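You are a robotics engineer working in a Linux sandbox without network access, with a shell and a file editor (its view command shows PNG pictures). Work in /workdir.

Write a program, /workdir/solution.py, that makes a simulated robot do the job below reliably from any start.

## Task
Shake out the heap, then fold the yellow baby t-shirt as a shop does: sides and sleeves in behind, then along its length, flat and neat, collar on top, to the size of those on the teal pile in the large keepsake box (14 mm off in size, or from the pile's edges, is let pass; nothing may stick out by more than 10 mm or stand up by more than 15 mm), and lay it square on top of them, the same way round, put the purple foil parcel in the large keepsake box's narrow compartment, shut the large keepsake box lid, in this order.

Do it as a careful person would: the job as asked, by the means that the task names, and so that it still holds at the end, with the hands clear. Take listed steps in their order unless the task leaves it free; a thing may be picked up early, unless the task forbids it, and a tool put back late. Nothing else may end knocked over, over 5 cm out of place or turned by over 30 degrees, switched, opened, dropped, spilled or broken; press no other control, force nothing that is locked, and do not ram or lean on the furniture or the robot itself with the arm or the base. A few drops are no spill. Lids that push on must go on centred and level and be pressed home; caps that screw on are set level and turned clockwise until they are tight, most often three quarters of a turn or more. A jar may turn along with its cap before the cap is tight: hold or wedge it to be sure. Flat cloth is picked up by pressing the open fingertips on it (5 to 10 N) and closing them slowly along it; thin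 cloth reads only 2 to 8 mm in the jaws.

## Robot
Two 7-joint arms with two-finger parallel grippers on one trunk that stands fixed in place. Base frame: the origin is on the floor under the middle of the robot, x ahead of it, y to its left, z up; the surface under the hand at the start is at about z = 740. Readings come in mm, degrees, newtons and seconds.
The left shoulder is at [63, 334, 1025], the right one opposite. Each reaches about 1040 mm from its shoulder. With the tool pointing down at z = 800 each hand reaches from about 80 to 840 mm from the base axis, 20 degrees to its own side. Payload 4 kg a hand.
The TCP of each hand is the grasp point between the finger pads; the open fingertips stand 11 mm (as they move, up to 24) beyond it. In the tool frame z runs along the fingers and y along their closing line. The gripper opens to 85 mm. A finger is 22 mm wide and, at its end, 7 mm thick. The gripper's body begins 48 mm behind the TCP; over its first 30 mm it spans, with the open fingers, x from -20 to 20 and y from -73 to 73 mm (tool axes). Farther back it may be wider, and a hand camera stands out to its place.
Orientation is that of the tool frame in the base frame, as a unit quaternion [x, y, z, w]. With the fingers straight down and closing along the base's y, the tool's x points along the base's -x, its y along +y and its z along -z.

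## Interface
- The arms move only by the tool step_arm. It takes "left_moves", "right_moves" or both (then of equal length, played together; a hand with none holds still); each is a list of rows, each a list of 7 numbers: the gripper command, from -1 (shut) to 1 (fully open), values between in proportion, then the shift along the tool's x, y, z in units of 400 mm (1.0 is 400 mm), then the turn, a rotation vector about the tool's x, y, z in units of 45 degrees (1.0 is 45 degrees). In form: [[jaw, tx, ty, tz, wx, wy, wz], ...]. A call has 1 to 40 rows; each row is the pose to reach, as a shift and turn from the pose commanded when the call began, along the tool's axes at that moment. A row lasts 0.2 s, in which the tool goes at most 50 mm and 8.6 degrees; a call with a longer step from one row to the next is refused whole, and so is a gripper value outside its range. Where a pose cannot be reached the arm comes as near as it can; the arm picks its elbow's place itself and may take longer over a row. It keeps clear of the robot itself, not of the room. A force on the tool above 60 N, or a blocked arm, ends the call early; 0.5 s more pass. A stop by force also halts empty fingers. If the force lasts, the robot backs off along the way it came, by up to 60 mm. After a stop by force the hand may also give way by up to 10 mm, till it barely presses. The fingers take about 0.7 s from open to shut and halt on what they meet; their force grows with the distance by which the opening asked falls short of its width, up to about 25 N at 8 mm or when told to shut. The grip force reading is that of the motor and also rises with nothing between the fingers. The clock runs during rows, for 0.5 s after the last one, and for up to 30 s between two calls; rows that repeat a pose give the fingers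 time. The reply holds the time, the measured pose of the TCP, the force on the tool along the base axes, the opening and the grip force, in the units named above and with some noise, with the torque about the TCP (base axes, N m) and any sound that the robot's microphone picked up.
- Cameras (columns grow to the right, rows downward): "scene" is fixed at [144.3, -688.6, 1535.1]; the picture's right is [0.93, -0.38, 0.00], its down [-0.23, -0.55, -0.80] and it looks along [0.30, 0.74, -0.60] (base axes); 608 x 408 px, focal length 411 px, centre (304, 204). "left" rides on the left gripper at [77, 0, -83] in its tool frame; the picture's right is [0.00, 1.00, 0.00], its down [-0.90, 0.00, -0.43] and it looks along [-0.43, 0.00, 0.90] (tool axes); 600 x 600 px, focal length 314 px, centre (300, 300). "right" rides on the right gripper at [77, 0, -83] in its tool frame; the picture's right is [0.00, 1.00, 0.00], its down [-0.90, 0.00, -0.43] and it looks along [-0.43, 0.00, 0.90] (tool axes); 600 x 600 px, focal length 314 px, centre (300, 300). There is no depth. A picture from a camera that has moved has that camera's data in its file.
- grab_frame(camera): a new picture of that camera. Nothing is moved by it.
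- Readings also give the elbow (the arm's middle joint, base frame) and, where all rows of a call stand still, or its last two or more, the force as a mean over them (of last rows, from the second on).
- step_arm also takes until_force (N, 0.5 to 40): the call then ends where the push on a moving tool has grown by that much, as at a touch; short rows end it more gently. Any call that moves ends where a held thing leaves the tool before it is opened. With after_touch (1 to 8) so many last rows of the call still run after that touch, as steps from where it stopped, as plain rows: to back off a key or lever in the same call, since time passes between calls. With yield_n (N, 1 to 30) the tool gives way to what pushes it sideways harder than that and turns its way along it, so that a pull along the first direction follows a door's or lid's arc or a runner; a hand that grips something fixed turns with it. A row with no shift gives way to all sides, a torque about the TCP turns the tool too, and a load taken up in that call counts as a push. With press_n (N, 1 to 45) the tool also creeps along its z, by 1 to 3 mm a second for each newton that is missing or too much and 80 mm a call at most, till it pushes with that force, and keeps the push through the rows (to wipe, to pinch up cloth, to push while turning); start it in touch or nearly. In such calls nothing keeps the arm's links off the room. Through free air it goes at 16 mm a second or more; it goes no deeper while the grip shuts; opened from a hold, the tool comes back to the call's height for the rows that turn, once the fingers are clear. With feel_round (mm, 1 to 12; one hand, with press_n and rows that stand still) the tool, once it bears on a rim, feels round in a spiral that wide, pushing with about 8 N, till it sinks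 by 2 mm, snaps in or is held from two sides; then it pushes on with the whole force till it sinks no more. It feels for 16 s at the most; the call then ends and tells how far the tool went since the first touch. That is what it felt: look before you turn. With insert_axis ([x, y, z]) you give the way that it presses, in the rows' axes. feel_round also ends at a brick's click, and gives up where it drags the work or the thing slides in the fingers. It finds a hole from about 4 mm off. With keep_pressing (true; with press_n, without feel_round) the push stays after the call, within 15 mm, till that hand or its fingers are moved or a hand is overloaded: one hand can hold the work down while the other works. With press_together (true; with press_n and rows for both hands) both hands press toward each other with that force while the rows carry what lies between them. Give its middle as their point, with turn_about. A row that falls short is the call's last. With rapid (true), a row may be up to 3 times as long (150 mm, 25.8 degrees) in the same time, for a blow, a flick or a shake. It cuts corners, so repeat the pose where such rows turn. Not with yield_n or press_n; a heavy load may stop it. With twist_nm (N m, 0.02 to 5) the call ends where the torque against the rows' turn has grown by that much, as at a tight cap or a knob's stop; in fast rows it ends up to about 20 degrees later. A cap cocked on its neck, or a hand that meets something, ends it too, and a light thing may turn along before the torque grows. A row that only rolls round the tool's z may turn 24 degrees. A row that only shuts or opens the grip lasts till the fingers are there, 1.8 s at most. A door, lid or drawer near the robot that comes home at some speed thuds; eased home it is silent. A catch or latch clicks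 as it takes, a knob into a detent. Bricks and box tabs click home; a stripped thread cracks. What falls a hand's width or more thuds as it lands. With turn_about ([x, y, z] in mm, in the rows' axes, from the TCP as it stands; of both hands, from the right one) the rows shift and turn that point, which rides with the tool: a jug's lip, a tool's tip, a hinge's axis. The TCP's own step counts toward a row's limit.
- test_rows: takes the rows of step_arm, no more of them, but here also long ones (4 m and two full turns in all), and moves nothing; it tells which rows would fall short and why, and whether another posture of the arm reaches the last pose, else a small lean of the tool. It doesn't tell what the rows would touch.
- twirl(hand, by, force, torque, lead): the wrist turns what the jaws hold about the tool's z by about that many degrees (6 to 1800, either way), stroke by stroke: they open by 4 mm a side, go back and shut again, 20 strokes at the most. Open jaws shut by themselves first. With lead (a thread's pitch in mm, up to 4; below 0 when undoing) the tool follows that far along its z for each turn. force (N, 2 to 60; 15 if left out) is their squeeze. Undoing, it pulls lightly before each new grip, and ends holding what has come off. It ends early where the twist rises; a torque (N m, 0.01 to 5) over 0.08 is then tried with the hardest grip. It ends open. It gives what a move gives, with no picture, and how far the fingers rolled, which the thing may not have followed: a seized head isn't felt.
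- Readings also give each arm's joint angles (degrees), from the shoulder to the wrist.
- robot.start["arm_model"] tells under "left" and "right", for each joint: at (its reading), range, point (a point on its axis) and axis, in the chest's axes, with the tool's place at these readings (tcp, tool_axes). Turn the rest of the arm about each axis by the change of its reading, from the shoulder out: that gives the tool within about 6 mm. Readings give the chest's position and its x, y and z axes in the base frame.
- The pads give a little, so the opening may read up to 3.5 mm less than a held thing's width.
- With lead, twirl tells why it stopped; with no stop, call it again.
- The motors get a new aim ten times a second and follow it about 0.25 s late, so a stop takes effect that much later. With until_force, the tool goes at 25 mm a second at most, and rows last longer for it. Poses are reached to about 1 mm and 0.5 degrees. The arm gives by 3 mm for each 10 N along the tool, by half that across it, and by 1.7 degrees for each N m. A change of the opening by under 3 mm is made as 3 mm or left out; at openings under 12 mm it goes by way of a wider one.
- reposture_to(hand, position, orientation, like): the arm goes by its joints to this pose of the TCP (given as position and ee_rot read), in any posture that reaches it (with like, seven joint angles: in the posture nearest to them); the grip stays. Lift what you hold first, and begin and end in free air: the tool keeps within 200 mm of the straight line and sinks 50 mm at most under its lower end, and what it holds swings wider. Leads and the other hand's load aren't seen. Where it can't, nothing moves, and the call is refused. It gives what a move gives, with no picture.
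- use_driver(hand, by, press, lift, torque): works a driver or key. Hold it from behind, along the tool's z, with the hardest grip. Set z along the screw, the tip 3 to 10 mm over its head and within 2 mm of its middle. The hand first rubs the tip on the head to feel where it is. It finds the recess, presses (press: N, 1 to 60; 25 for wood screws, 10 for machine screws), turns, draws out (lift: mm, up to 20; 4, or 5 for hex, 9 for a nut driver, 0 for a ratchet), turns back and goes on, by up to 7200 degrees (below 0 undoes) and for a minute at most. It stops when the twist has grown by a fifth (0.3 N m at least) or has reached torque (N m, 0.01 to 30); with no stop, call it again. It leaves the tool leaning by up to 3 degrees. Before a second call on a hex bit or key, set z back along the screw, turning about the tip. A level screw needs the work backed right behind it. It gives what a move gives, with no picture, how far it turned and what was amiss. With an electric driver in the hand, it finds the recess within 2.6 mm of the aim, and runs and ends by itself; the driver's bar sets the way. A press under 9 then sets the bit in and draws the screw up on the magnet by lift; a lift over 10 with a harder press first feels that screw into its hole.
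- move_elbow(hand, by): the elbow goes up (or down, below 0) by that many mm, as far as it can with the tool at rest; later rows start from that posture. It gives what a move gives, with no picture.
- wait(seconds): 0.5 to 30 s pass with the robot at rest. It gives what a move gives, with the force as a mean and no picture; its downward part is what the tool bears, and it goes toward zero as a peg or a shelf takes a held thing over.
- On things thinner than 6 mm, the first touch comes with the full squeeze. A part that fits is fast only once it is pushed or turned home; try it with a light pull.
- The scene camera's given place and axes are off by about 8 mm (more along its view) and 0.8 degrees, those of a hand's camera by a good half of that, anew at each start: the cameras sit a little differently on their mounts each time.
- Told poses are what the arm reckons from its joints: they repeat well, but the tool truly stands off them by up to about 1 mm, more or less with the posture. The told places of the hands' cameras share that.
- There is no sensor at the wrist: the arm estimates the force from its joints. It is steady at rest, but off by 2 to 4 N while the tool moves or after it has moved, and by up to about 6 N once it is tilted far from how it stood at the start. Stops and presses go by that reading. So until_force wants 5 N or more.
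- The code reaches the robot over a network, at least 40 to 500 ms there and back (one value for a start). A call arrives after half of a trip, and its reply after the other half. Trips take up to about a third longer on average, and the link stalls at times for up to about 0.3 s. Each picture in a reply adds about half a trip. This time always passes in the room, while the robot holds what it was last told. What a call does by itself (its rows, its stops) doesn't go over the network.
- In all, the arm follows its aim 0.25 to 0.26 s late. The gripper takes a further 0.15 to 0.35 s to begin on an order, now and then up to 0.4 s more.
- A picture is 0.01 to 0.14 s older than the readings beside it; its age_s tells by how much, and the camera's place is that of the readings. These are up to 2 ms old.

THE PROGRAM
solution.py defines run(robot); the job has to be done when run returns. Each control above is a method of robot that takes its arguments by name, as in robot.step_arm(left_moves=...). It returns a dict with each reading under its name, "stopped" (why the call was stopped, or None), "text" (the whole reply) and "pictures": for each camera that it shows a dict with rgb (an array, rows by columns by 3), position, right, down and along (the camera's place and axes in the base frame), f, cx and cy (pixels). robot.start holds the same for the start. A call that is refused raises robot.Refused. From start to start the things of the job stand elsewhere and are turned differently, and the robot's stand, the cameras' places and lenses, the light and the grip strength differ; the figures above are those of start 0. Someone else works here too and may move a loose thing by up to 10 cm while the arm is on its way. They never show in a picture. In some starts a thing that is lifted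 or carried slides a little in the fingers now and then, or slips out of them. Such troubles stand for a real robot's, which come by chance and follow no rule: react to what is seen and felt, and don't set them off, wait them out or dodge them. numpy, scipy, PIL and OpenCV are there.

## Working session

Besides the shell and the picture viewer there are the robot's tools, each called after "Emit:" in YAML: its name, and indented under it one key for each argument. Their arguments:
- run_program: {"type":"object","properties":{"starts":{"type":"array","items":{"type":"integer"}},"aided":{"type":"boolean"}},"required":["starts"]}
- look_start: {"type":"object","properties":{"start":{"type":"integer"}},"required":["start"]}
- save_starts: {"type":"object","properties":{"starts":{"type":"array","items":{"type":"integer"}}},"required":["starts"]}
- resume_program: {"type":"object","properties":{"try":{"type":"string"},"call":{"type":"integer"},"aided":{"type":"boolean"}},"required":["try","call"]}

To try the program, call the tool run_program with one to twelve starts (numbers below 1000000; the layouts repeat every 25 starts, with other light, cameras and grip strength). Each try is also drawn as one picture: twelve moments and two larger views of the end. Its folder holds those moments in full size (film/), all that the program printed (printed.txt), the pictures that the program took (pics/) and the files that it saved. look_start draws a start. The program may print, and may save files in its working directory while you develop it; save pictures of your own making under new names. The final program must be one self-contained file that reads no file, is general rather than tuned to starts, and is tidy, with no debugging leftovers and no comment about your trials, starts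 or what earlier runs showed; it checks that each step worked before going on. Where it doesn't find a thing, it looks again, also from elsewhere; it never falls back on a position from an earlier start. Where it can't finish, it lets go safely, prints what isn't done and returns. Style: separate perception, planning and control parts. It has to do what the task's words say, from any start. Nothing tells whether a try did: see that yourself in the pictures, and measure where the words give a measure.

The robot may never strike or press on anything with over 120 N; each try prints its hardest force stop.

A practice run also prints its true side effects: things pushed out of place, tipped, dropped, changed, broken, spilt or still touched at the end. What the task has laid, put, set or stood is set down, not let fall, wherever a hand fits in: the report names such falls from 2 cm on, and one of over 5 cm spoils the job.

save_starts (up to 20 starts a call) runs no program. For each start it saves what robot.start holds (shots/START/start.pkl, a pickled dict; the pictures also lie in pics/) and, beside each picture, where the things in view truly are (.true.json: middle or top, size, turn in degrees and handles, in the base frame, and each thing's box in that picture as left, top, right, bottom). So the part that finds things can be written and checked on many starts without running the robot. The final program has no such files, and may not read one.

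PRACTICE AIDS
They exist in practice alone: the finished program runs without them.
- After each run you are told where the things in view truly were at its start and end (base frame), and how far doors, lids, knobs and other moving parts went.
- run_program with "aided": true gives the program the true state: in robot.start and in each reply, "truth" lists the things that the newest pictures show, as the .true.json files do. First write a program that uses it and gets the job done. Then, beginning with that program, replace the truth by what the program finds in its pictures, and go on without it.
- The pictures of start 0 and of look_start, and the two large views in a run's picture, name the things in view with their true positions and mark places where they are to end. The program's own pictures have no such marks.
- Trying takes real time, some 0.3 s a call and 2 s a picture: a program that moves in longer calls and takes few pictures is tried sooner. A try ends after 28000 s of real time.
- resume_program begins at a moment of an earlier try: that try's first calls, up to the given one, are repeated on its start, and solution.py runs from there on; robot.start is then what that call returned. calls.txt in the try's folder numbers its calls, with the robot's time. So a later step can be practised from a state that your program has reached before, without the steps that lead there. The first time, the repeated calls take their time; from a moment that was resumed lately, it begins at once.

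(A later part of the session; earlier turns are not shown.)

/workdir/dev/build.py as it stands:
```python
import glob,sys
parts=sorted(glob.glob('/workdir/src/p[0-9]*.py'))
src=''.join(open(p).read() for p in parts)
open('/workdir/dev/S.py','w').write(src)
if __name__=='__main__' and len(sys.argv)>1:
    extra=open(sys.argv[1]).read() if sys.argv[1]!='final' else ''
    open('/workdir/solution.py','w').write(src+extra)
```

```bash
cd /workdir; cat src/p3_move.py; cat dev/tail.py; cat dev/v.py; cat dev/mk.sh; cat dev/rr.py
```

```text
# ======================================================================================
# Control
# ======================================================================================

class Hands:
    """Drives the arms along poses and keeps track of what they were last told."""

    def __init__(self, robot, planner):
        self.robot, self.planner, self.reading = robot, planner, robot.start
        self.pose = {hand: self.measured(hand) for hand in HANDS}
        self.opening = {hand: min(self.width(hand), WIDE_OPEN) for hand in HANDS}
        self.mount = {hand: np.zeros(6) for hand in HANDS}

    def width(self, hand):
        return self.reading[hand + '_gripper_width']

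    def holds_cloth(self, hand):
        return self.width(hand) > .9

    def measured(self, hand):
        axes = Rotation.from_quat(self.reading[hand + '_ee_rot']).as_matrix()
        tip = np.array(self.reading[hand + '_position']) + TIP * axes[:, 2]
        facing = self.planner.arms[hand].facing(pose_of(tip, axes))
        return pose_of(tip, axes, facing - SIDE[hand] * self.reading[hand + '_joint angles'][6])

    def look(self, hand):
        return Picture(self.robot.grab_frame(camera=hand)['pictures'][hand], self.mount[hand])

    def play(self, tracks, **options):
        """Run rows of (pose, opening); returns whether a wanted touch ended them."""
        count = max(map(len, tracks.values()))
        tracks = {hand: rows + rows[-1:] * (count - len(rows)) for hand, rows in tracks.items()}
        for first in range(0, count, 40):
            batch = {hand: rows[first:first + 40] for hand, rows in tracks.items()}
            moves = {hand + '_moves': [self.row(hand, *row) for row in rows] for hand, rows in batch.items()}
            try:
                self.reading = self.robot.step_arm(**moves, **options)
            except self.robot.Refused as refusal:
                raise Setback(f'a move was refused: {refusal}') from refusal
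            for hand, rows in batch.items():
                self.pose[hand], self.opening[hand] = rows[-1]
            astray = max(length(self.measured(hand)[:3] - self.pose[hand][:3]) for hand in batch) > 15.
            if self.reading['stopped'] or astray:
                self.pose.update({hand: self.measured(hand) for hand in batch})
                if 'until_force' in options and self.reading['stopped']:
                    return True
                raise Setback(f"a move ended early: {self.reading['stopped'] or 'out of reach'}")
        return False

    def row(self, hand, goal, opening):
        here, there = tool_axes(self.pose[hand]), tool_axes(goal)
        shift = (goal[:3] - TIP * there[:, 2] - self.pose[hand][:3] + TIP * here[:, 2]) @ here
        turn = Rotation.from_matrix(here.T @ there).as_rotvec(degrees=True)
        return np.r_[np.clip(2 * opening / WIDE_OPEN - 1., -1., 1.), shift / 400., turn / 45.].tolist()

    def tracks(self, ways, pace=45., opening=None):
        """Rows through the hands' waypoints, which they pass together."""
        ways = {hand: [self.pose[hand], *way] for hand, way in ways.items()}
        tracks = {hand: [] for hand in ways}
        for k in range(min(map(len, ways.values())) - 1):
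            count = max(row_count(way[k], way[k + 1], pace) for way in ways.values())
            for hand, way in ways.items():
                width = self.opening[hand] if opening is None else opening
                tracks[hand] += [(way[k] + (way[k + 1] - way[k]) * (i + 1) / count, width) for i in range(count)]
        return tracks

    def follow(self, ways, pace=45., opening=None, **options):
        return self.play(self.tracks(ways, pace, opening), **options)

    def eased(self, ways, slack):
        """Waypoints bent by their slack as far as reach and clearance need it, and what they still lack."""
        count = len(next(iter(ways.values())))
        given = np.array([[self.pose[hand], *ways.get(hand, [self.pose[hand]] * count)] for hand in HANDS])
        slacks = np.zeros_like(given)
        slacks[[hand in ways for hand in HANDS], 1:] = slack
        eased, short = self.planner.ease(given, slacks, self.opening)
        return {hand: eased[i, 1:] for i, hand in enumerate(HANDS) if hand in ways}, short

    def carry(self, ways, slack=(0., 0., 0., 0., 14., 14.), pace=40.):
        self.mend_postures()
        ways, short = self.eased(ways, slack)
        if short > 16.:
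            raise Setback('there is no free way for the hands')
        self.follow(ways, pace)

    def travel(self, goals, opening=None):
        """Go to the goals by a free way."""
        goals = {hand: self.planner.arms[hand].unwound(goal) for hand, goal in goals.items()}
        widths = {hand: self.opening[hand] if opening is None or hand not in goals else opening for hand in HANDS}
        ways, short = self.planner.route(self.pose, goals, widths)
        if short > 12.:
            raise Setback('there is no free way for the hands')
        self.mend_postures()
        tracks = self.tracks({hand: ways[i, 1:] for i, hand in enumerate(HANDS) if hand in goals}, 48., opening)
        for hand, rows in tracks.items():
            rows[:len(rows) // 3] = [(at, min(width, self.opening[hand])) for at, width in rows[:len(rows) // 3]]
        self.play(tracks)
        self.mend_postures()

    def mend_postures(self):
        """Bring an arm whose elbow or wrist has wandered back to the posture that is planned with."""
        for hand, here in list(self.pose.items()):
            arm = self.planner.arms[hand]
            off = arm.links(here, tool_axes(here))[0] - self.reading[hand + '_elbow']
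            flipped = self.reading[hand + '_joint angles'][5] < -35.
            with suppress(self.robot.Refused, Setback):
                if flipped and self.opening[hand] > 0 and here[2] > self.planner.room.table + 360.:
                    self.reposture(hand, here)
                elif length(off) > 70. and length(here[4:]) < 70.:
                    self.reading = self.robot.move_elbow(hand=hand, by=float(off[2] + 6.))

    def reposture(self, hand, goal):
        arm = self.planner.arms[hand]
        goal = arm.unwound(goal)
        axes = tool_axes(goal)
        try:
            self.reading = self.robot.reposture_to(
                hand=hand, position=(goal[:3] - TIP * axes[:, 2]).tolist(),
                orientation=Rotation.from_matrix(axes).as_quat().tolist(),
                like=[float(q) for q in arm.elbow_up_joints(goal)])
        except self.robot.Refused as refusal:
            raise Setback(f'a change of posture was refused: {refusal}') from refusal
        self.pose[hand] = self.measured(hand) if self.reading['stopped'] else goal

    def set_jaws(self, hands, opening):
        self.play({hand: [(self.pose[hand], opening)] for hand in hands})

    def wait(self, seconds):
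        self.reading = self.robot.wait(seconds=seconds)

    def touch_down(self, hand, depth, force=6.):
        """Lower a hand till it touches something; returns its tip's height, or None."""
        touched = self.follow({hand: [shifted(self.pose[hand], -depth * UP)]}, 3., until_force=force)
        return self.measured(hand)[2] if touched else None

    def pinch(self, goals, opening=40., press=3.5):
        """From just above the goals, press the open fingertips on the cloth and shut them along it."""
        def low(goal, width, above=0.):
            corner = 11. * np.sin(np.radians(length(goal[4:])))
            return shifted(goal, tool_axes(goal)[:, 2] * (TIP - finger_reach(width)) + (corner - press + above) * UP)

        tracks = self.tracks({hand: [low(goal, opening, 26.)] for hand, goal in goals.items()}, 40., opening)
        for hand, goal in goals.items():
            tracks[hand] += [(low(goal, opening, above), opening) for above in (14., 7., 3., 0., 0.)]
            tracks[hand] += [(low(goal, width), width) for width in (.68 * opening, 14., 0., 0.)]
        self.play(tracks)
        return all(self.holds_cloth(hand) for hand in goals)

    def shake(self, direction):
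        """Flap what both hands hold."""
        swing = [-100., 0., -100., 0., -100., 0., -50., -50.]
        self.play({hand: [(shifted(self.pose[hand], d * direction), 0.) for d in swing] for hand in HANDS}, rapid=True)

    def release(self, hands, opening, onward=np.zeros(3), rise=60.):
        """Open the jaws and draw them along the cloth, which rolls its edge out, then lift them off."""
        way = [.35 * onward, .7 * onward, onward, 1.1 * onward + .15 * rise * UP, 1.1 * onward + rise * UP]
        self.opening.update(dict.fromkeys(hands, opening))
        ways, _ = self.eased({hand: [shifted(self.pose[hand], by) for by in way] for hand in hands}, (0., 0., 0., 0., 5., 5.))
        self.follow({hand: [self.pose[hand], *ways[hand]] for hand in hands})


# ---------------------------------------------------------------- dev only
import os, re, sys, time, pickle, traceback
np.set_printoptions(precision=1, suppress=True, linewidth=250)
START = int(re.search(r'start(\d+)', os.getcwd()).group(1))
REC = []
def log(*a):
    with open('log.txt', 'a') as f: f.write(' '.join(str(x) for x in a) + '\n')
def where():
    f = sys._getframe(); names = []
    while f:
        if isinstance(f.f_locals.get('self'), Job) and f.f_code.co_name[0] != '<': names.append(f.f_code.co_name)
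        f = f.f_back
    return names
class Proxy:
    def __init__(s, r): s.r = r; s.start = r.start; s.Refused = r.Refused; s.n = 0; s.t0 = time.time(); s.job = None; s.t = 0
    def __getattr__(s, name):
        def call(**k):
            s.n += 1; w = where()
            try: r = getattr(s.r, name)(**k)
            except s.Refused as e:
                log(s.n, 'REFUSED', name, w, e); s.n -= 1; raise
            head = '%d [%.0f|%.0f] %s' % (s.n, r.get('t', s.t), time.time() - s.t0, '<'.join(w[:3])); J = s.job
            if name == 'grab_frame':
                T = {t['name']: t for t in r.get('truth', [])}; c = k['camera']
                import copy
                REC.append(dict(n=s.n, cam=c, where=w, truth=T, mount=J.hands.mount[c].copy(),
                                state={a: (lambda v: (v.origin, v.yaw) if isinstance(v, Frame) else v)(getattr(J, a)) for a in ('table', 'bounds', 'box', 'pile', 'parcel', 'shirt', 'lane')},
                                pose=dict(J.hands.pose)))
                pickle.dump(REC, open('rec.pkl', 'wb')); log(head, 'PIC', c)
            else:
                s.t = r['t']; out = []
                for h in HANDS:
                    if h + '_moves' in k or k.get('hand') == h or name == 'wait':
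                        R = Rotation.from_quat(r[h + '_ee_rot']).as_matrix(); x = pose_of(np.array(r[h + '_position']) + TIP * R[:, 2], R)
                        e = np.array(r[h + '_elbow']) - J.planner.arms[h].links(x, R)[0]
                        out.append('%s%s F%s w%.1f el%.0f q%s g%.1f' % (h[0], x, np.array(r[h + '_ft_force']), r[h + '_gripper_width'], length(e), np.array(r[h + '_joint angles']).round().astype(int), r[h + '_grip_force']))
                notes = [l for l in r['text'].split('\n') if re.search('reach|sound|short|left the|heard|clear of', l)]
                log(head, name[:4], len(k.get('left_moves', k.get('right_moves', []))), *out, 'STOP ' + str(r['stopped']) if r['stopped'] else '', *['!! ' + l for l in notes])
            return r
        return call
def run(robot):
    P = Proxy(robot); job = P.job = Job(P)
    for step in variant(job):
        try: getattr(job, step)()
        except Exception as e:
            log('FAILED', step, traceback.format_exc()); print('FAILED', step, repr(e)[:100])
            if step == 'survey': return
            try:
                job.hands.set_jaws(HANDS, 60.); job.hands.follow({h: [shifted(job.hands.pose[h], 60 * UP)] for h in HANDS}); job.furnish()
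            except Exception: pass

_old_put = Job.put_down_cloth
def _put(self):
    log('SETBACK', repr(sys.exc_info()[1])[:160], [x.name for x in traceback.extract_tb(sys.exc_info()[2])] if sys.exc_info()[2] else ''); return _old_put(self)
Job.put_down_cloth = _put
V = START // 25 % 12 if START >= 3000 else 0
def up(k, **a): FOLD[k].update(a)
S_, H_ = V % 4, V // 4
P_ = (S_ + H_) % 4
FOLD['parcel'] = (39., 38., 37., 36.)[S_]
if H_ == 1:
    up('lay', inset=4., opening=30., release=(24., 30., 0.)); up('half', inset=5., lean1=35., drop=16., sum=374., release=(20., 25., 8.))
if H_ == 2:
    up('lay', inset=11., skew=90., opening=34., release=(30., 30., 0.)); up('half', inset=10., skew=90., v=64., opening=30., lean1=50., drop=14., sum=368., release=(26., 22., 4.))
if S_ == 1:
    up('sleeve', inset=8., lean1=35., drop=13., sum=164., release=(20., 25., 8.)); up('corner', inset=4., lean1=35., drop=11., sum=150., release=(20., 22., 8.))
if S_ == 2:
    up('sleeve', inset=12., skew=90., lean0=30., lean1=55., drop=10., sum=160., release=(30., 20., 5.)); up('corner', inset=9., skew=90., lean0=30., lean1=55., drop=8., sum=146., release=(30., 18., 5.))
if S_ == 3:
    up('sleeve', inset=12., skew=90., drop=11., sum=172., release=(30., 35., 0.)); up('corner', inset=9., skew=90., drop=9., sum=156., release=(30., 30., 0.))
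if P_ == 1: up('pile', inset=1., height=1.5, end=-72., release=(26., 12., 3.))
if P_ == 2: up('pile', inset=3., height=5., lean0=25., end=-72., release=(26., 12., 3.))
if P_ == 3: up('pile', inset=12., skew=90., v=64., opening=36., end=-70., release=(36., 14., 2.))
def stereo(job, hand, target, yaw):
    for s in (-1, 1): job.inspect(hand, target, 300., heading(yaw + 90.) * .18 * s - UP, yaw)
_half, _pile = Job.fold_in_half, Job.lay_on_pile
def half(self, frame, fp):
    stereo(self, 'left', frame.at(170., 0.), frame.yaw); _half(self, frame, fp); stereo(self, 'left', frame.at(90., 0.), frame.yaw)
def pile(self, frame):
    _pile(self, frame); stereo(self, 'right', self.pile.at(0., 0., 20.), self.pile.yaw)
Job.fold_in_half, Job.lay_on_pile = half, pile
def variant(job): return ['survey', 'stack_shirt', 'stow_parcel', 'shut_lid']
#!/bin/bash
# usage: mk.sh variantfile
cd /workdir/dev && cat tail.py $1 > /tmp/tail_all.py && python3 build.py /tmp/tail_all.py && python3 -m py_compile /workdir/solution.py && echo built
import sys,glob,pickle,numpy as np,cv2,os
sys.path.insert(0,'/workdir/dev')
import build
from S import *
from geo import loadpic
from mont import montage
from show import topview
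np.set_printoptions(precision=1,suppress=True,linewidth=220)
SH='yellow baby t-shirt'
class Run:
    def __init__(s,n):
        s.n=n; s.dir=sorted(glob.glob(f'/workdir/runs/*_start{n}'))[-1]; s.rec=pickle.load(open(s.dir+'/rec.pkl','rb'))
        fs=sorted((f for f in glob.glob(s.dir+'/pics/*.png') if '/000_' not in f),key=lambda f:int(os.path.basename(f).split('_')[0]))
        for r,f in zip(s.rec,fs): r['file']=f
    def file(s,r): return r['file']
    def pic(s,r): return Picture(loadpic(s.file(r)),r['mount'])
    def sel(s,*names): return [r for r in s.rec if all(n in r['where'] for n in names)]
    def st(s,r,k):
        v=r['state'][k]; return Frame(*v) if k in('box','pile','parcel','lane') and v is not None else v
    def fp(s,r):
        p=s.pic(r); a=(s.st(r,'bounds'),s.st(r,'box')); m=locate_shirt([p],s.st(r,'table'),*a); return Footprint([p],m,*a)
def starts(k): return sorted(int(d.split('start')[1]) for d in glob.glob(f'/workdir/runs/{k:03d}_start*'))
```

```bash
cd /workdir; cat src/p2_plan.py
```

```text
# ======================================================================================
# Planning
#
# A hand's pose is [x, y, z, roll, lean_x, lean_y]: the tip of the shut fingers, the compass
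# angle of the camera's side (the jaws close across it), and the lean of the fingers from
# straight down, as a level vector in degrees.
# ======================================================================================

TIP = 24.                                   # from the TCP to the tip of the shut fingers
CAMERA = np.array([77., 0., -83. - TIP])    # from that tip, in the tool's axes
WIDE_OPEN = 85.
HOVER = 60.                                 # height from which a hand comes straight down
PARCEL_BITE = 18.
LID_JAWS = 44.


def pose(point, roll, lean=0., toward=None):
    return np.r_[point, roll, lean * heading(roll if toward is None else toward)[:2]]


def shifted(hand_pose, by):
    return hand_pose + np.r_[by, 0., 0., 0.]


def withdrawn(hand_pose, distance):
    return shifted(hand_pose, -distance * tool_axes(hand_pose)[:, 2])


def turned(poses, point, by, forward=np.zeros(3)):
    """Poses taken to another point, turned about the vertical and leant on by a level vector."""
    lean = length(poses[..., 4:])[..., None] * heading(bearing(poses[..., 4:]) + by) + forward
    return np.concatenate([point + 0. * lean, poses[..., 3:4] + by, lean[..., :2]], -1)


def pose_of(tip, axes, roll_near=0.):
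    """The poses of a tool with these axes, their roll counted from near a given one."""
    camera, fingers = axes[..., 0], axes[..., 2]
    lean = np.degrees(np.arccos(np.clip(-fingers[..., 2:], -1., 1.))) * heading(bearing(fingers))[..., :2]
    unrolled = tool_axes(np.concatenate([tip, 0. * lean[..., :1], lean], -1))
    roll = np.degrees(np.arctan2(-np.sum(camera * unrolled[..., 1], -1), np.sum(camera * unrolled[..., 0], -1)))
    return np.concatenate([tip, roll_near + wrap(roll[..., None] - roll_near), lean], -1)


def tool_axes(poses):
    """The tool's x, y and z as the columns of a matrix, for each pose."""
    flat = np.reshape(poses, (-1, 6))
    tilt = Rotation.from_rotvec(np.c_[flat[:, 5], -flat[:, 4], np.zeros(len(flat))], degrees=True)
    x = heading(flat[:, 3])
    upright = np.stack([x, np.cross(x, UP), np.broadcast_to(-UP, x.shape)], -1)
    return (tilt.as_matrix() @ upright).reshape(np.shape(poses)[:-1] + (3, 3))


def finger_reach(opening):
    """How far the fingertips stand beyond the TCP."""
    return TIP - 13. * (opening / WIDE_OPEN) ** 2.6


def row_count(a, b, pace=45., turn=8.4):
    """How many rows it takes from one pose to another."""
    lean = length(b[4:] - a[4:])
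    return int(np.ceil(max(1., (length(b[:3] - a[:3]) + .42 * lean) / pace, (abs(b[3] - a[3]) + lean) / turn)))


class Arm:
    """One arm with its elbow up: where its links lie and how near its limits are."""

    def __init__(self, start, hand):
        model = start['arm_model'][hand]
        joints = np.array(model['point'], float)
        self.hand = hand
        self.shoulder = np.array(start['chest position']) + joints[1] @ np.array(start['chest axes'])
        self.upper, self.fore = length(joints[3] - joints[1]), length(joints[5] - joints[3])
        self.hand_length = length(np.array(model['tcp']) - joints[5]) + TIP

    def links(self, poses, axes):
        wrist = poses[..., :3] - self.hand_length * axes[..., 2]
        span = length(wrist - self.shoulder)[..., None]
        along = (wrist - self.shoulder) / span
        out = np.minimum((self.upper ** 2 - self.fore ** 2 + span ** 2) / (2 * span), self.upper)
        rise = np.sqrt(np.maximum(self.upper ** 2 - out ** 2, 0.))
        return self.shoulder + out * along + rise * unit(UP - along * along[..., 2:]), wrist

    @staticmethod
    def wrist_angles(forearm, axes):
        """How far the wrist is bent, and the tool rolled."""
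        hinge = np.cross(forearm, axes[..., 2])
        return np.degrees([np.arccos(np.clip(np.sum(forearm * axes[..., 2], -1), -1., 1.)),
                           np.arctan2(np.sum(hinge * axes[..., 0], -1), -np.sum(hinge * axes[..., 1], -1))])

    def margin(self, elbow, wrist, axes):
        """The distance from the nearest limit of reach or joint, in mm or their like."""
        span = length(wrist - self.shoulder)
        bend, twist = self.wrist_angles(unit(wrist - elbow), axes)
        return np.min([self.upper + self.fore - 8. - span, span - 260., length(wrist[..., :2]) - 230., 3. * (117. - bend),
                       2. * (172. - abs(twist)) + 4. * np.maximum(25. - bend, 0.) ** 2], 0)

    def spheres(self, poses, axes, elbow, wrist, opening):
        """Centres and radii of spheres that hold fingers (the first four), hand and arm."""
        w = opening / 2
        paired = [(0., w + 2., -13., 9.), (0., w + 6., -33., 11.), (0., w + 15., -56., 16.),
                  (0., .6 * w + 24., -88., 22.), (52., 24., -205., 24.)]
        hand = np.array([(x, s * y, z, r) for x, y, z, r in paired for s in (1, -1)] +
                        [(*CAMERA, 26.), (0., 0., -125., 42.)] + [(0., 0., z, 46.) for z in (-175., -228., -280.)])
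        arm = [wrist + f * (elbow - wrist) for f in (0., .2, .4, .7, 1.)] + [(elbow + self.shoulder) / 2]
        centres = poses[..., None, :3] + hand[:, :3] @ np.swapaxes(axes, -1, -2)
        return np.concatenate([centres, np.stack(arm, -2)], -2), np.r_[hand[:, 3], np.full(len(arm), 47.)]

    def facing(self, hand_pose):
        """The compass angle from the shoulder to the wrist."""
        return bearing(self.links(hand_pose, tool_axes(hand_pose))[1] - self.shoulder)

    def unwound(self, hand_pose):
        """The same pose, with its roll counted from the middle of the last joint's range."""
        facing, unwound = self.facing(hand_pose), np.array(hand_pose)
        unwound[..., 3] = facing + wrap(unwound[..., 3] - facing)
        return unwound

    def elbow_up_joints(self, hand_pose):
        axes, facing = tool_axes(hand_pose), self.facing(hand_pose)
        elbow, wrist = self.links(hand_pose, axes)
        upper, forearm, normal = unit(elbow - self.shoulder), unit(wrist - elbow), heading(facing + 90.)
        tilts = np.degrees(np.arctan2([upper @ heading(facing), forearm @ heading(facing)], [upper[2], forearm[2]]))
        swivel = np.degrees(np.arctan2(axes[:, 2] @ normal, axes[:, 2] @ np.cross(normal, forearm)))
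        (bend, twist), side = self.wrist_angles(forearm, axes), SIDE[self.hand]
        return [-side * facing, tilts[0], 0., wrap(tilts[1] - tilts[0]), side * swivel, bend, -side * twist]


class Room:
    """What the arms must keep clear of: the table and some blocks."""

    def __init__(self, table, box=None, parcel=None, hollow=False, lid=True):
        self.table, self.blocks = table, []
        if box is not None and hollow:
            a, b, t = *BOX_HALF, BOX_WALL / 2
            for s in (1, -1):
                self.add(box, (s * (a - t), 0.), (t, b), BOX_HEIGHT)
                self.add(box, (0., s * (b - t)), (a, t), BOX_HEIGHT)
            self.add(box, (0., DIVIDER_OFFSET), (a, 2.), DIVIDER_HEIGHT)
        elif box is not None:
            self.add(box, (0., 0.), BOX_HALF, BOX_HEIGHT + (0. if lid else LID_THICKNESS))
        if box is not None and lid:
            middle = lid_point(box, LID_LENGTH / 2 + 4., 0., above=30.)
            axes = unit(np.array([lid_point(box, 1., 0.), lid_point(box, 0., 1.), lid_point(box, 0., 0., above=1.)])
                        - lid_point(box, 0., 0.))
            self.blocks.append((middle, axes, np.array([LID_LENGTH / 2 + 6., BOX_HALF[1], 30.])))
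        if parcel is not None:
            self.add(parcel, (0., 0.), PARCEL_SIZE[:2] / 2, PARCEL_SIZE[2])

    def add(self, frame, middle, half, height):
        self.blocks.append((frame.at(*middle, height / 2), frame.axes, np.r_[half, height / 2]))

    def distance(self, points):
        nearest = np.full(points.shape[:-1], 500.)
        for middle, axes, half in self.blocks:
            out = abs((points - middle) @ axes.T) - half
            nearest = np.minimum(nearest, length(np.maximum(out, 0.)) + np.minimum(out.max(-1), 0.))
        return nearest

    def clearance(self, centres, radii):
        over_table = (centres[..., 4:, 2] - radii[4:]).min(-1) - self.table + 10.
        return np.minimum((self.distance(centres) - radii).min(-1), over_table)


class Planner:
    """Chooses hand poses and paths that are within reach and clear of the room and each other."""
    WANTED = 22.
    HOPELESS = 75.

    def __init__(self, start, room):
        self.arms = {hand: Arm(start, hand) for hand in HANDS}
        self.room = room

    def body(self, hand, poses, opening):
        """An arm's leeway from its limits and from the room, and its spheres."""
        arm, axes = self.arms[hand], tool_axes(poses)
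        elbow, wrist = arm.links(poses, axes)
        centres, radii = arm.spheres(poses, axes, elbow, wrist, opening)
        return arm.margin(elbow, wrist, axes), self.room.clearance(centres, radii), (centres, radii)

    @staticmethod
    def gap(one, other):
        (a, ra), (b, rb) = one, other
        squares = (a * a).sum(-1)[..., :, None] + (b * b).sum(-1)[..., None, :] - 2 * a @ np.swapaxes(b, -1, -2)
        return (np.sqrt(np.maximum(squares, 0.)) - ra[:, None] - rb).min((-1, -2))

    def trouble(self, leeway):
        return (np.maximum(self.WANTED - leeway, 0.) / 7.) ** 2 + (np.maximum(6. - leeway, 0.) / 1.5) ** 2

    def choose(self, options, opening):
        """The cheapest option for each hand.

        options: hand -> (poses, costs), where each option is a run of poses that must all be
        feasible.  Returns hand -> run, and the cost.
        """
        best = {}
        for hand, (runs, costs) in options.items():
            reach, clear, (centres, radii) = self.body(hand, runs, opening)
            costs = costs + (self.trouble(reach) + self.trouble(clear)).max(1)
            keep = np.argsort(costs)[:60]
            best[hand] = runs[keep], costs[keep], centres[keep], radii
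        if len(best) == 1:
            (hand, (runs, costs, _, _)), = best.items()
            return {hand: runs[0]}, costs[0]
        (left, left_costs, a, ra), (right, right_costs, b, rb) = best['left'], best['right']
        total = left_costs[:, None] + right_costs + self.trouble(self.gap((a[:, None], ra), (b[None], rb))).max(-1)
        i, j = np.unravel_index(total.argmin(), total.shape)
        return {'left': left[i], 'right': right[j]}, total[i, j]

    def grip_options(self, hand, points, rolls, play=90., lean_most=50., stiffness=24.):
        """Poses over the points, near one of the rolls, leaning only about the jaws' closing line."""
        offs = [s * off for off in (10., 20., 30., 45., 60., 75., 90.) if off <= play for s in (1, -1)]
        rank, off, lean = np.array(list(product(range(len(rolls)), [0.] + offs, np.arange(-lean_most, lean_most + 1., 5.)))).T
        roll = np.array(rolls)[rank.astype(int)] + off
        runs = np.zeros((len(roll), len(points), 6))
        runs[..., :3], runs[..., 4:] = points, (lean[:, None] * heading(roll))[:, None, :2]
        runs[..., 3] = roll[:, None]
        runs[..., 3] = self.arms[hand].unwound(runs[:, 0])[:, 3:4]
        return runs, .3 * rank + (off / stiffness) ** 2 + (lean / 22.) ** 2

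    def pair_options(self, frame, places, skew=0.):
        """Grips for both hands side by side, at (u, half their distance), closing along u."""
        return {hand: self.grip_options(hand, [frame.at(u, SIDE[hand] * v) for u, v in places],
                                        [frame.yaw - SIDE[hand] * (90. - skew), frame.yaw + SIDE[hand] * (90. + skew)])
                for hand in HANDS}

    def parking(self, hand, beside, busy):
        """Where an idle hand is out of the view of a point and clear of the other hand's poses."""
        ys = np.arange(np.clip(SIDE[hand] * beside[1] + 360., 230., 650.), 760., 50.)
        poses = np.array([pose((340., SIDE[hand] * y, self.room.table + 430.), SIDE[hand] * 20.) for y in ys])
        gaps = self.gap(self.body(hand, poses[:, None], WIDE_OPEN)[2], self.body(OTHER[hand], np.array(busy), WIDE_OPEN)[2])
        return self.arms[hand].unwound(poses[np.minimum(gaps.min(1), 90.).argmax()])

    def viewpoint(self, hand, target, distance, sight=-UP, roll=None):
        """A pose whose camera sees the target from that far off, as nearly along `sight` as may be."""
        grid = np.array(list(product(np.arange(-90., 91., 15.), *[np.arange(-40., 41., 8.)] * 2)))
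        poses = np.c_[np.zeros((len(grid), 3)), grid]
        poses[:, 3] += bearing(target - self.arms[hand].shoulder) if roll is None else roll
        axes = tool_axes(poses)
        rays = axes @ np.array([-np.sin(np.radians(8.)), 0., np.cos(np.radians(8.))])
        poses[:, :3] = target - distance * rays - axes @ CAMERA
        off = np.degrees(np.arccos(np.clip(rays @ unit(sight), -1., 1.)))
        costs = (off / 8.) ** 2 + (grid[:, 0] / (70. if roll is None else 20.)) ** 2
        return self.arms[hand].unwound(self.choose({hand: (poses[:, None], costs)}, WIDE_OPEN)[0][hand][0])

    def ease(self, ways, slack, openings, lowest=-np.inf):
        """Bend both hands' ways, each entry by about its slack at the most, till they run free.

        ways, slack: arrays (hand, waypoint, 6).  Returns the new ways and by how much they still
        fall short of being free.
        """
        steps = [max(row_count(way[k], way[k + 1], 40., 10.) for way in ways) for k in range(ways.shape[1] - 1)]
        marks = np.concatenate([k + np.arange(n) / n for k, n in enumerate(steps)] + [[len(steps)]])
        blend = np.maximum(1. - abs(marks[:, None] - np.arange(ways.shape[1])), 0.)
        free = slack > 0

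        def bent(x):
            trial = np.repeat(ways[None], len(x), 0)
            trial[:, free] += x * slack[free]
            return trial

        def leeways(x):
            poses = blend @ bent(x)
            bodies = [self.body(hand, poses[:, i], openings[hand]) for i, hand in enumerate(HANDS)]
            return np.stack([*bodies[0][:2], *bodies[1][:2], self.gap(bodies[0][2], bodies[1][2]),
                             poses[..., 2].min(1) - lowest + self.WANTED], -1)

        def residuals(x):
            short = np.maximum(self.WANTED - leeways(x), 0.).reshape(len(x), -1)
            return np.c_[x, short / 6.]

        def slopes(x):
            values = residuals(x + np.vstack([np.zeros(len(x)), .02 * np.eye(len(x))]))
            return (values[1:] - values[0]).T / .02

        x = np.zeros(free.sum())
        leeway = leeways(x[None])[0]
        ends = leeway[0] if free[:, -1].any() else np.minimum(leeway[0], np.maximum(leeway[-1], 0.))
        if len(x) and np.any(leeway < self.WANTED - 5.):
            x = least_squares(lambda x: residuals(x[None])[0], x, slopes, bounds=(-2.5, 2.5), max_nfev=14, ftol=.02).x
            leeway = leeways(x[None])[0]
        return bent(x[None])[0], (np.minimum(ends - 1., 10.) - leeway).max()

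    def route(self, now, goals, openings):
        """Free ways for empty hands from where they are to their goals."""
        a = np.array([now[hand] for hand in HANDS])
        b = np.array([goals.get(hand, now[hand]) for hand in HANDS])
        moves = np.array([[hand in goals] for hand in HANDS])
        lowest = min(self.room.table + 50., a[:, 2].min(), b[:, 2].min())
        best = self.ease(np.stack([a, b], 1), np.zeros((2, 2, 6)), openings, lowest)
        for lift, back in ((50., 0.), (170., 60.), (330., 0.), (200., 200.), (330., 200.)):
            if best[1] <= 0.:
                break
            vias = np.stack([a + f * (b - a) for f in (.1, .5, .9)], 1)
            vias[..., 2] = np.maximum(vias[..., 2], self.room.table + 60. + lift)
            vias[..., 0] = np.minimum(vias[..., 0], np.maximum(vias[..., 0] - back, 300.))
            vias = np.where(moves[..., None], vias, a[:, None])
            slack = np.zeros((2, 5, 6))
            slack[:, 1:4] = moves[..., None] * np.array([70., 70., 70., 25., 18., 18.])
            trial = self.ease(np.concatenate([a[:, None], vias, b[:, None]], 1), slack, openings, lowest)
            best = min(best, trial, key=lambda t: t[1])
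        return best


def plan_lane(table, near, box, parcel, start):
    """The place to fold at: a frame on the table's near edge, between box and parcel."""
    planner = Planner(start, Room(table, box, parcel))
    u = np.arange(50., 411., 20.)[:, None]
    v = np.interp(u, (50., 130., 300., 330., 410.), (110., 205., 195., 140., 135.)) * np.linspace(-1., 1., 11)

    def room_cost(lane):
        spare = planner.room.distance(lane.at(u, v, 20.)).min()
        return (max(60. - spare, 0.) / 12.) ** 2 + (lane.yaw / 8.) ** 2

    def reach_cost(lane):
        return sum(weight * planner.choose(planner.pair_options(lane, [place]), 40.)[1]
                   for place, weight in (((392., 62.), .5), ((395., 112.), .3), ((295., 185.), .2)))

    lanes = [Frame(np.array([near, box.at(0., BOX_HALF[1])[1] + y, table]), yaw)
             for y, yaw in product(np.arange(170., 351., 20.), (-8., 0., 8., 16.))]
    return min(sorted(lanes, key=room_cost)[:12], key=lambda lane: room_cost(lane) + reach_cost(lane))


def plan_side_views(planner, grip):
    """Three level poses of the left hand, side by side, that face the low end of a hanging shirt."""
    rows = [np.array([pose(Frame(grip, yaw).at(-235., v, -335.), yaw, 90.) for v in (105., 5., -95.)])
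            for yaw in (-90., -100., -80., -110.)]
    return max(rows, key=lambda row: min(np.min(planner.body('left', row, WIDE_OPEN)[:2]), 12.))


def flip_arc(start, end, drop, lean):
    """The way of a pinched edge that is turned over from one pose to another, ending leant onward."""
    span, back = length((end - start)[:2]), unit((start - end)[:2])
    end = end + np.r_[0., 0., drop, 0., (lean - end[4:] @ back) * back]
    return [shifted(start + f * (end - start), rise * span * UP)
            for f, rise in ((.08, .2), (.3, .38), (.55, .41), (.85, .22), (1., 0.))]


def plan_transfer(planner, hand, source, target):
    """Poses of a hand that grips the parcel across its width at two places, and their cost."""
    runs, costs = [], []
    for first, second, lean in product((0., 180.), (0., 180.), np.arange(-40., 41., 5.)):
        tip = PARCEL_SIZE[2] - PARCEL_BITE + 7. * abs(np.sin(np.radians(lean)))
        runs.append([planner.arms[hand].unwound(pose(frame.at(0., 0., tip + above), frame.yaw + flip, lean))
                     for frame, flip, above in ((source, first, HOVER), (target, second, HOVER))])
        costs.append((lean / 18.) ** 2 + abs(runs[-1][1][3] - runs[-1][0][3]) / 180.)
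    chosen, cost = planner.choose({hand: (np.array(runs), np.array(costs))}, 50.)
    return shifted(chosen[hand], -HOVER * UP), cost


def plan_lid(planner, box):
    """A hand and its way round the lid's arc, with its jaws loosely round a free corner."""
    angles, progress = np.linspace(LID_OPEN, 5.6, 12), np.linspace(0., 1., 12)[:, None]
    hinge = lid_point(box, 0., 0.)
    out, above = lid_point(box, 1., 0., angles) - hinge, lid_point(box, 0., 0., angles, 1.) - hinge
    runs, costs = [], []
    for side, camera, first, last, skew in product((1, -1), (1, -1), (10., 35., 60., 85.), (5., 25., 45., 65.), (0., 15., 30.)):
        slant, tilt = np.radians(first + progress * (last - first)), np.radians(skew) * (1. - progress)
        inward = -np.cos(slant) * side * box.axes[1] - np.sin(slant) * out
        fingers = np.cos(tilt) * inward + np.sin(tilt) * above
        closing = camera * (np.cos(tilt) * above - np.sin(tilt) * inward)
        tips = lid_point(box, LID_LENGTH - 18., side * (BOX_HALF[1] - 18.), angles, LID_THICKNESS / 2 + 9. * np.tan(tilt[:, 0]))
        run = pose_of(tips, np.stack([np.cross(closing, fingers), closing, fingers], -1))
        run[:, 3] = np.unwrap(run[:, 3], period=360.)
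        runs.append([withdrawn(run[0], 75.), *run, withdrawn(run[-1], 55.)])
        costs.append(abs(last - first) / 60. + (skew / 20.) ** 2)
    plans = [planner.choose({hand: (np.array(runs), np.array(costs))}, LID_JAWS) for hand in HANDS]
    (hand, run), = min(plans, key=lambda plan: plan[1])[0].items()
    return hand, run + (planner.arms[hand].unwound(run[0]) - run[0])
```

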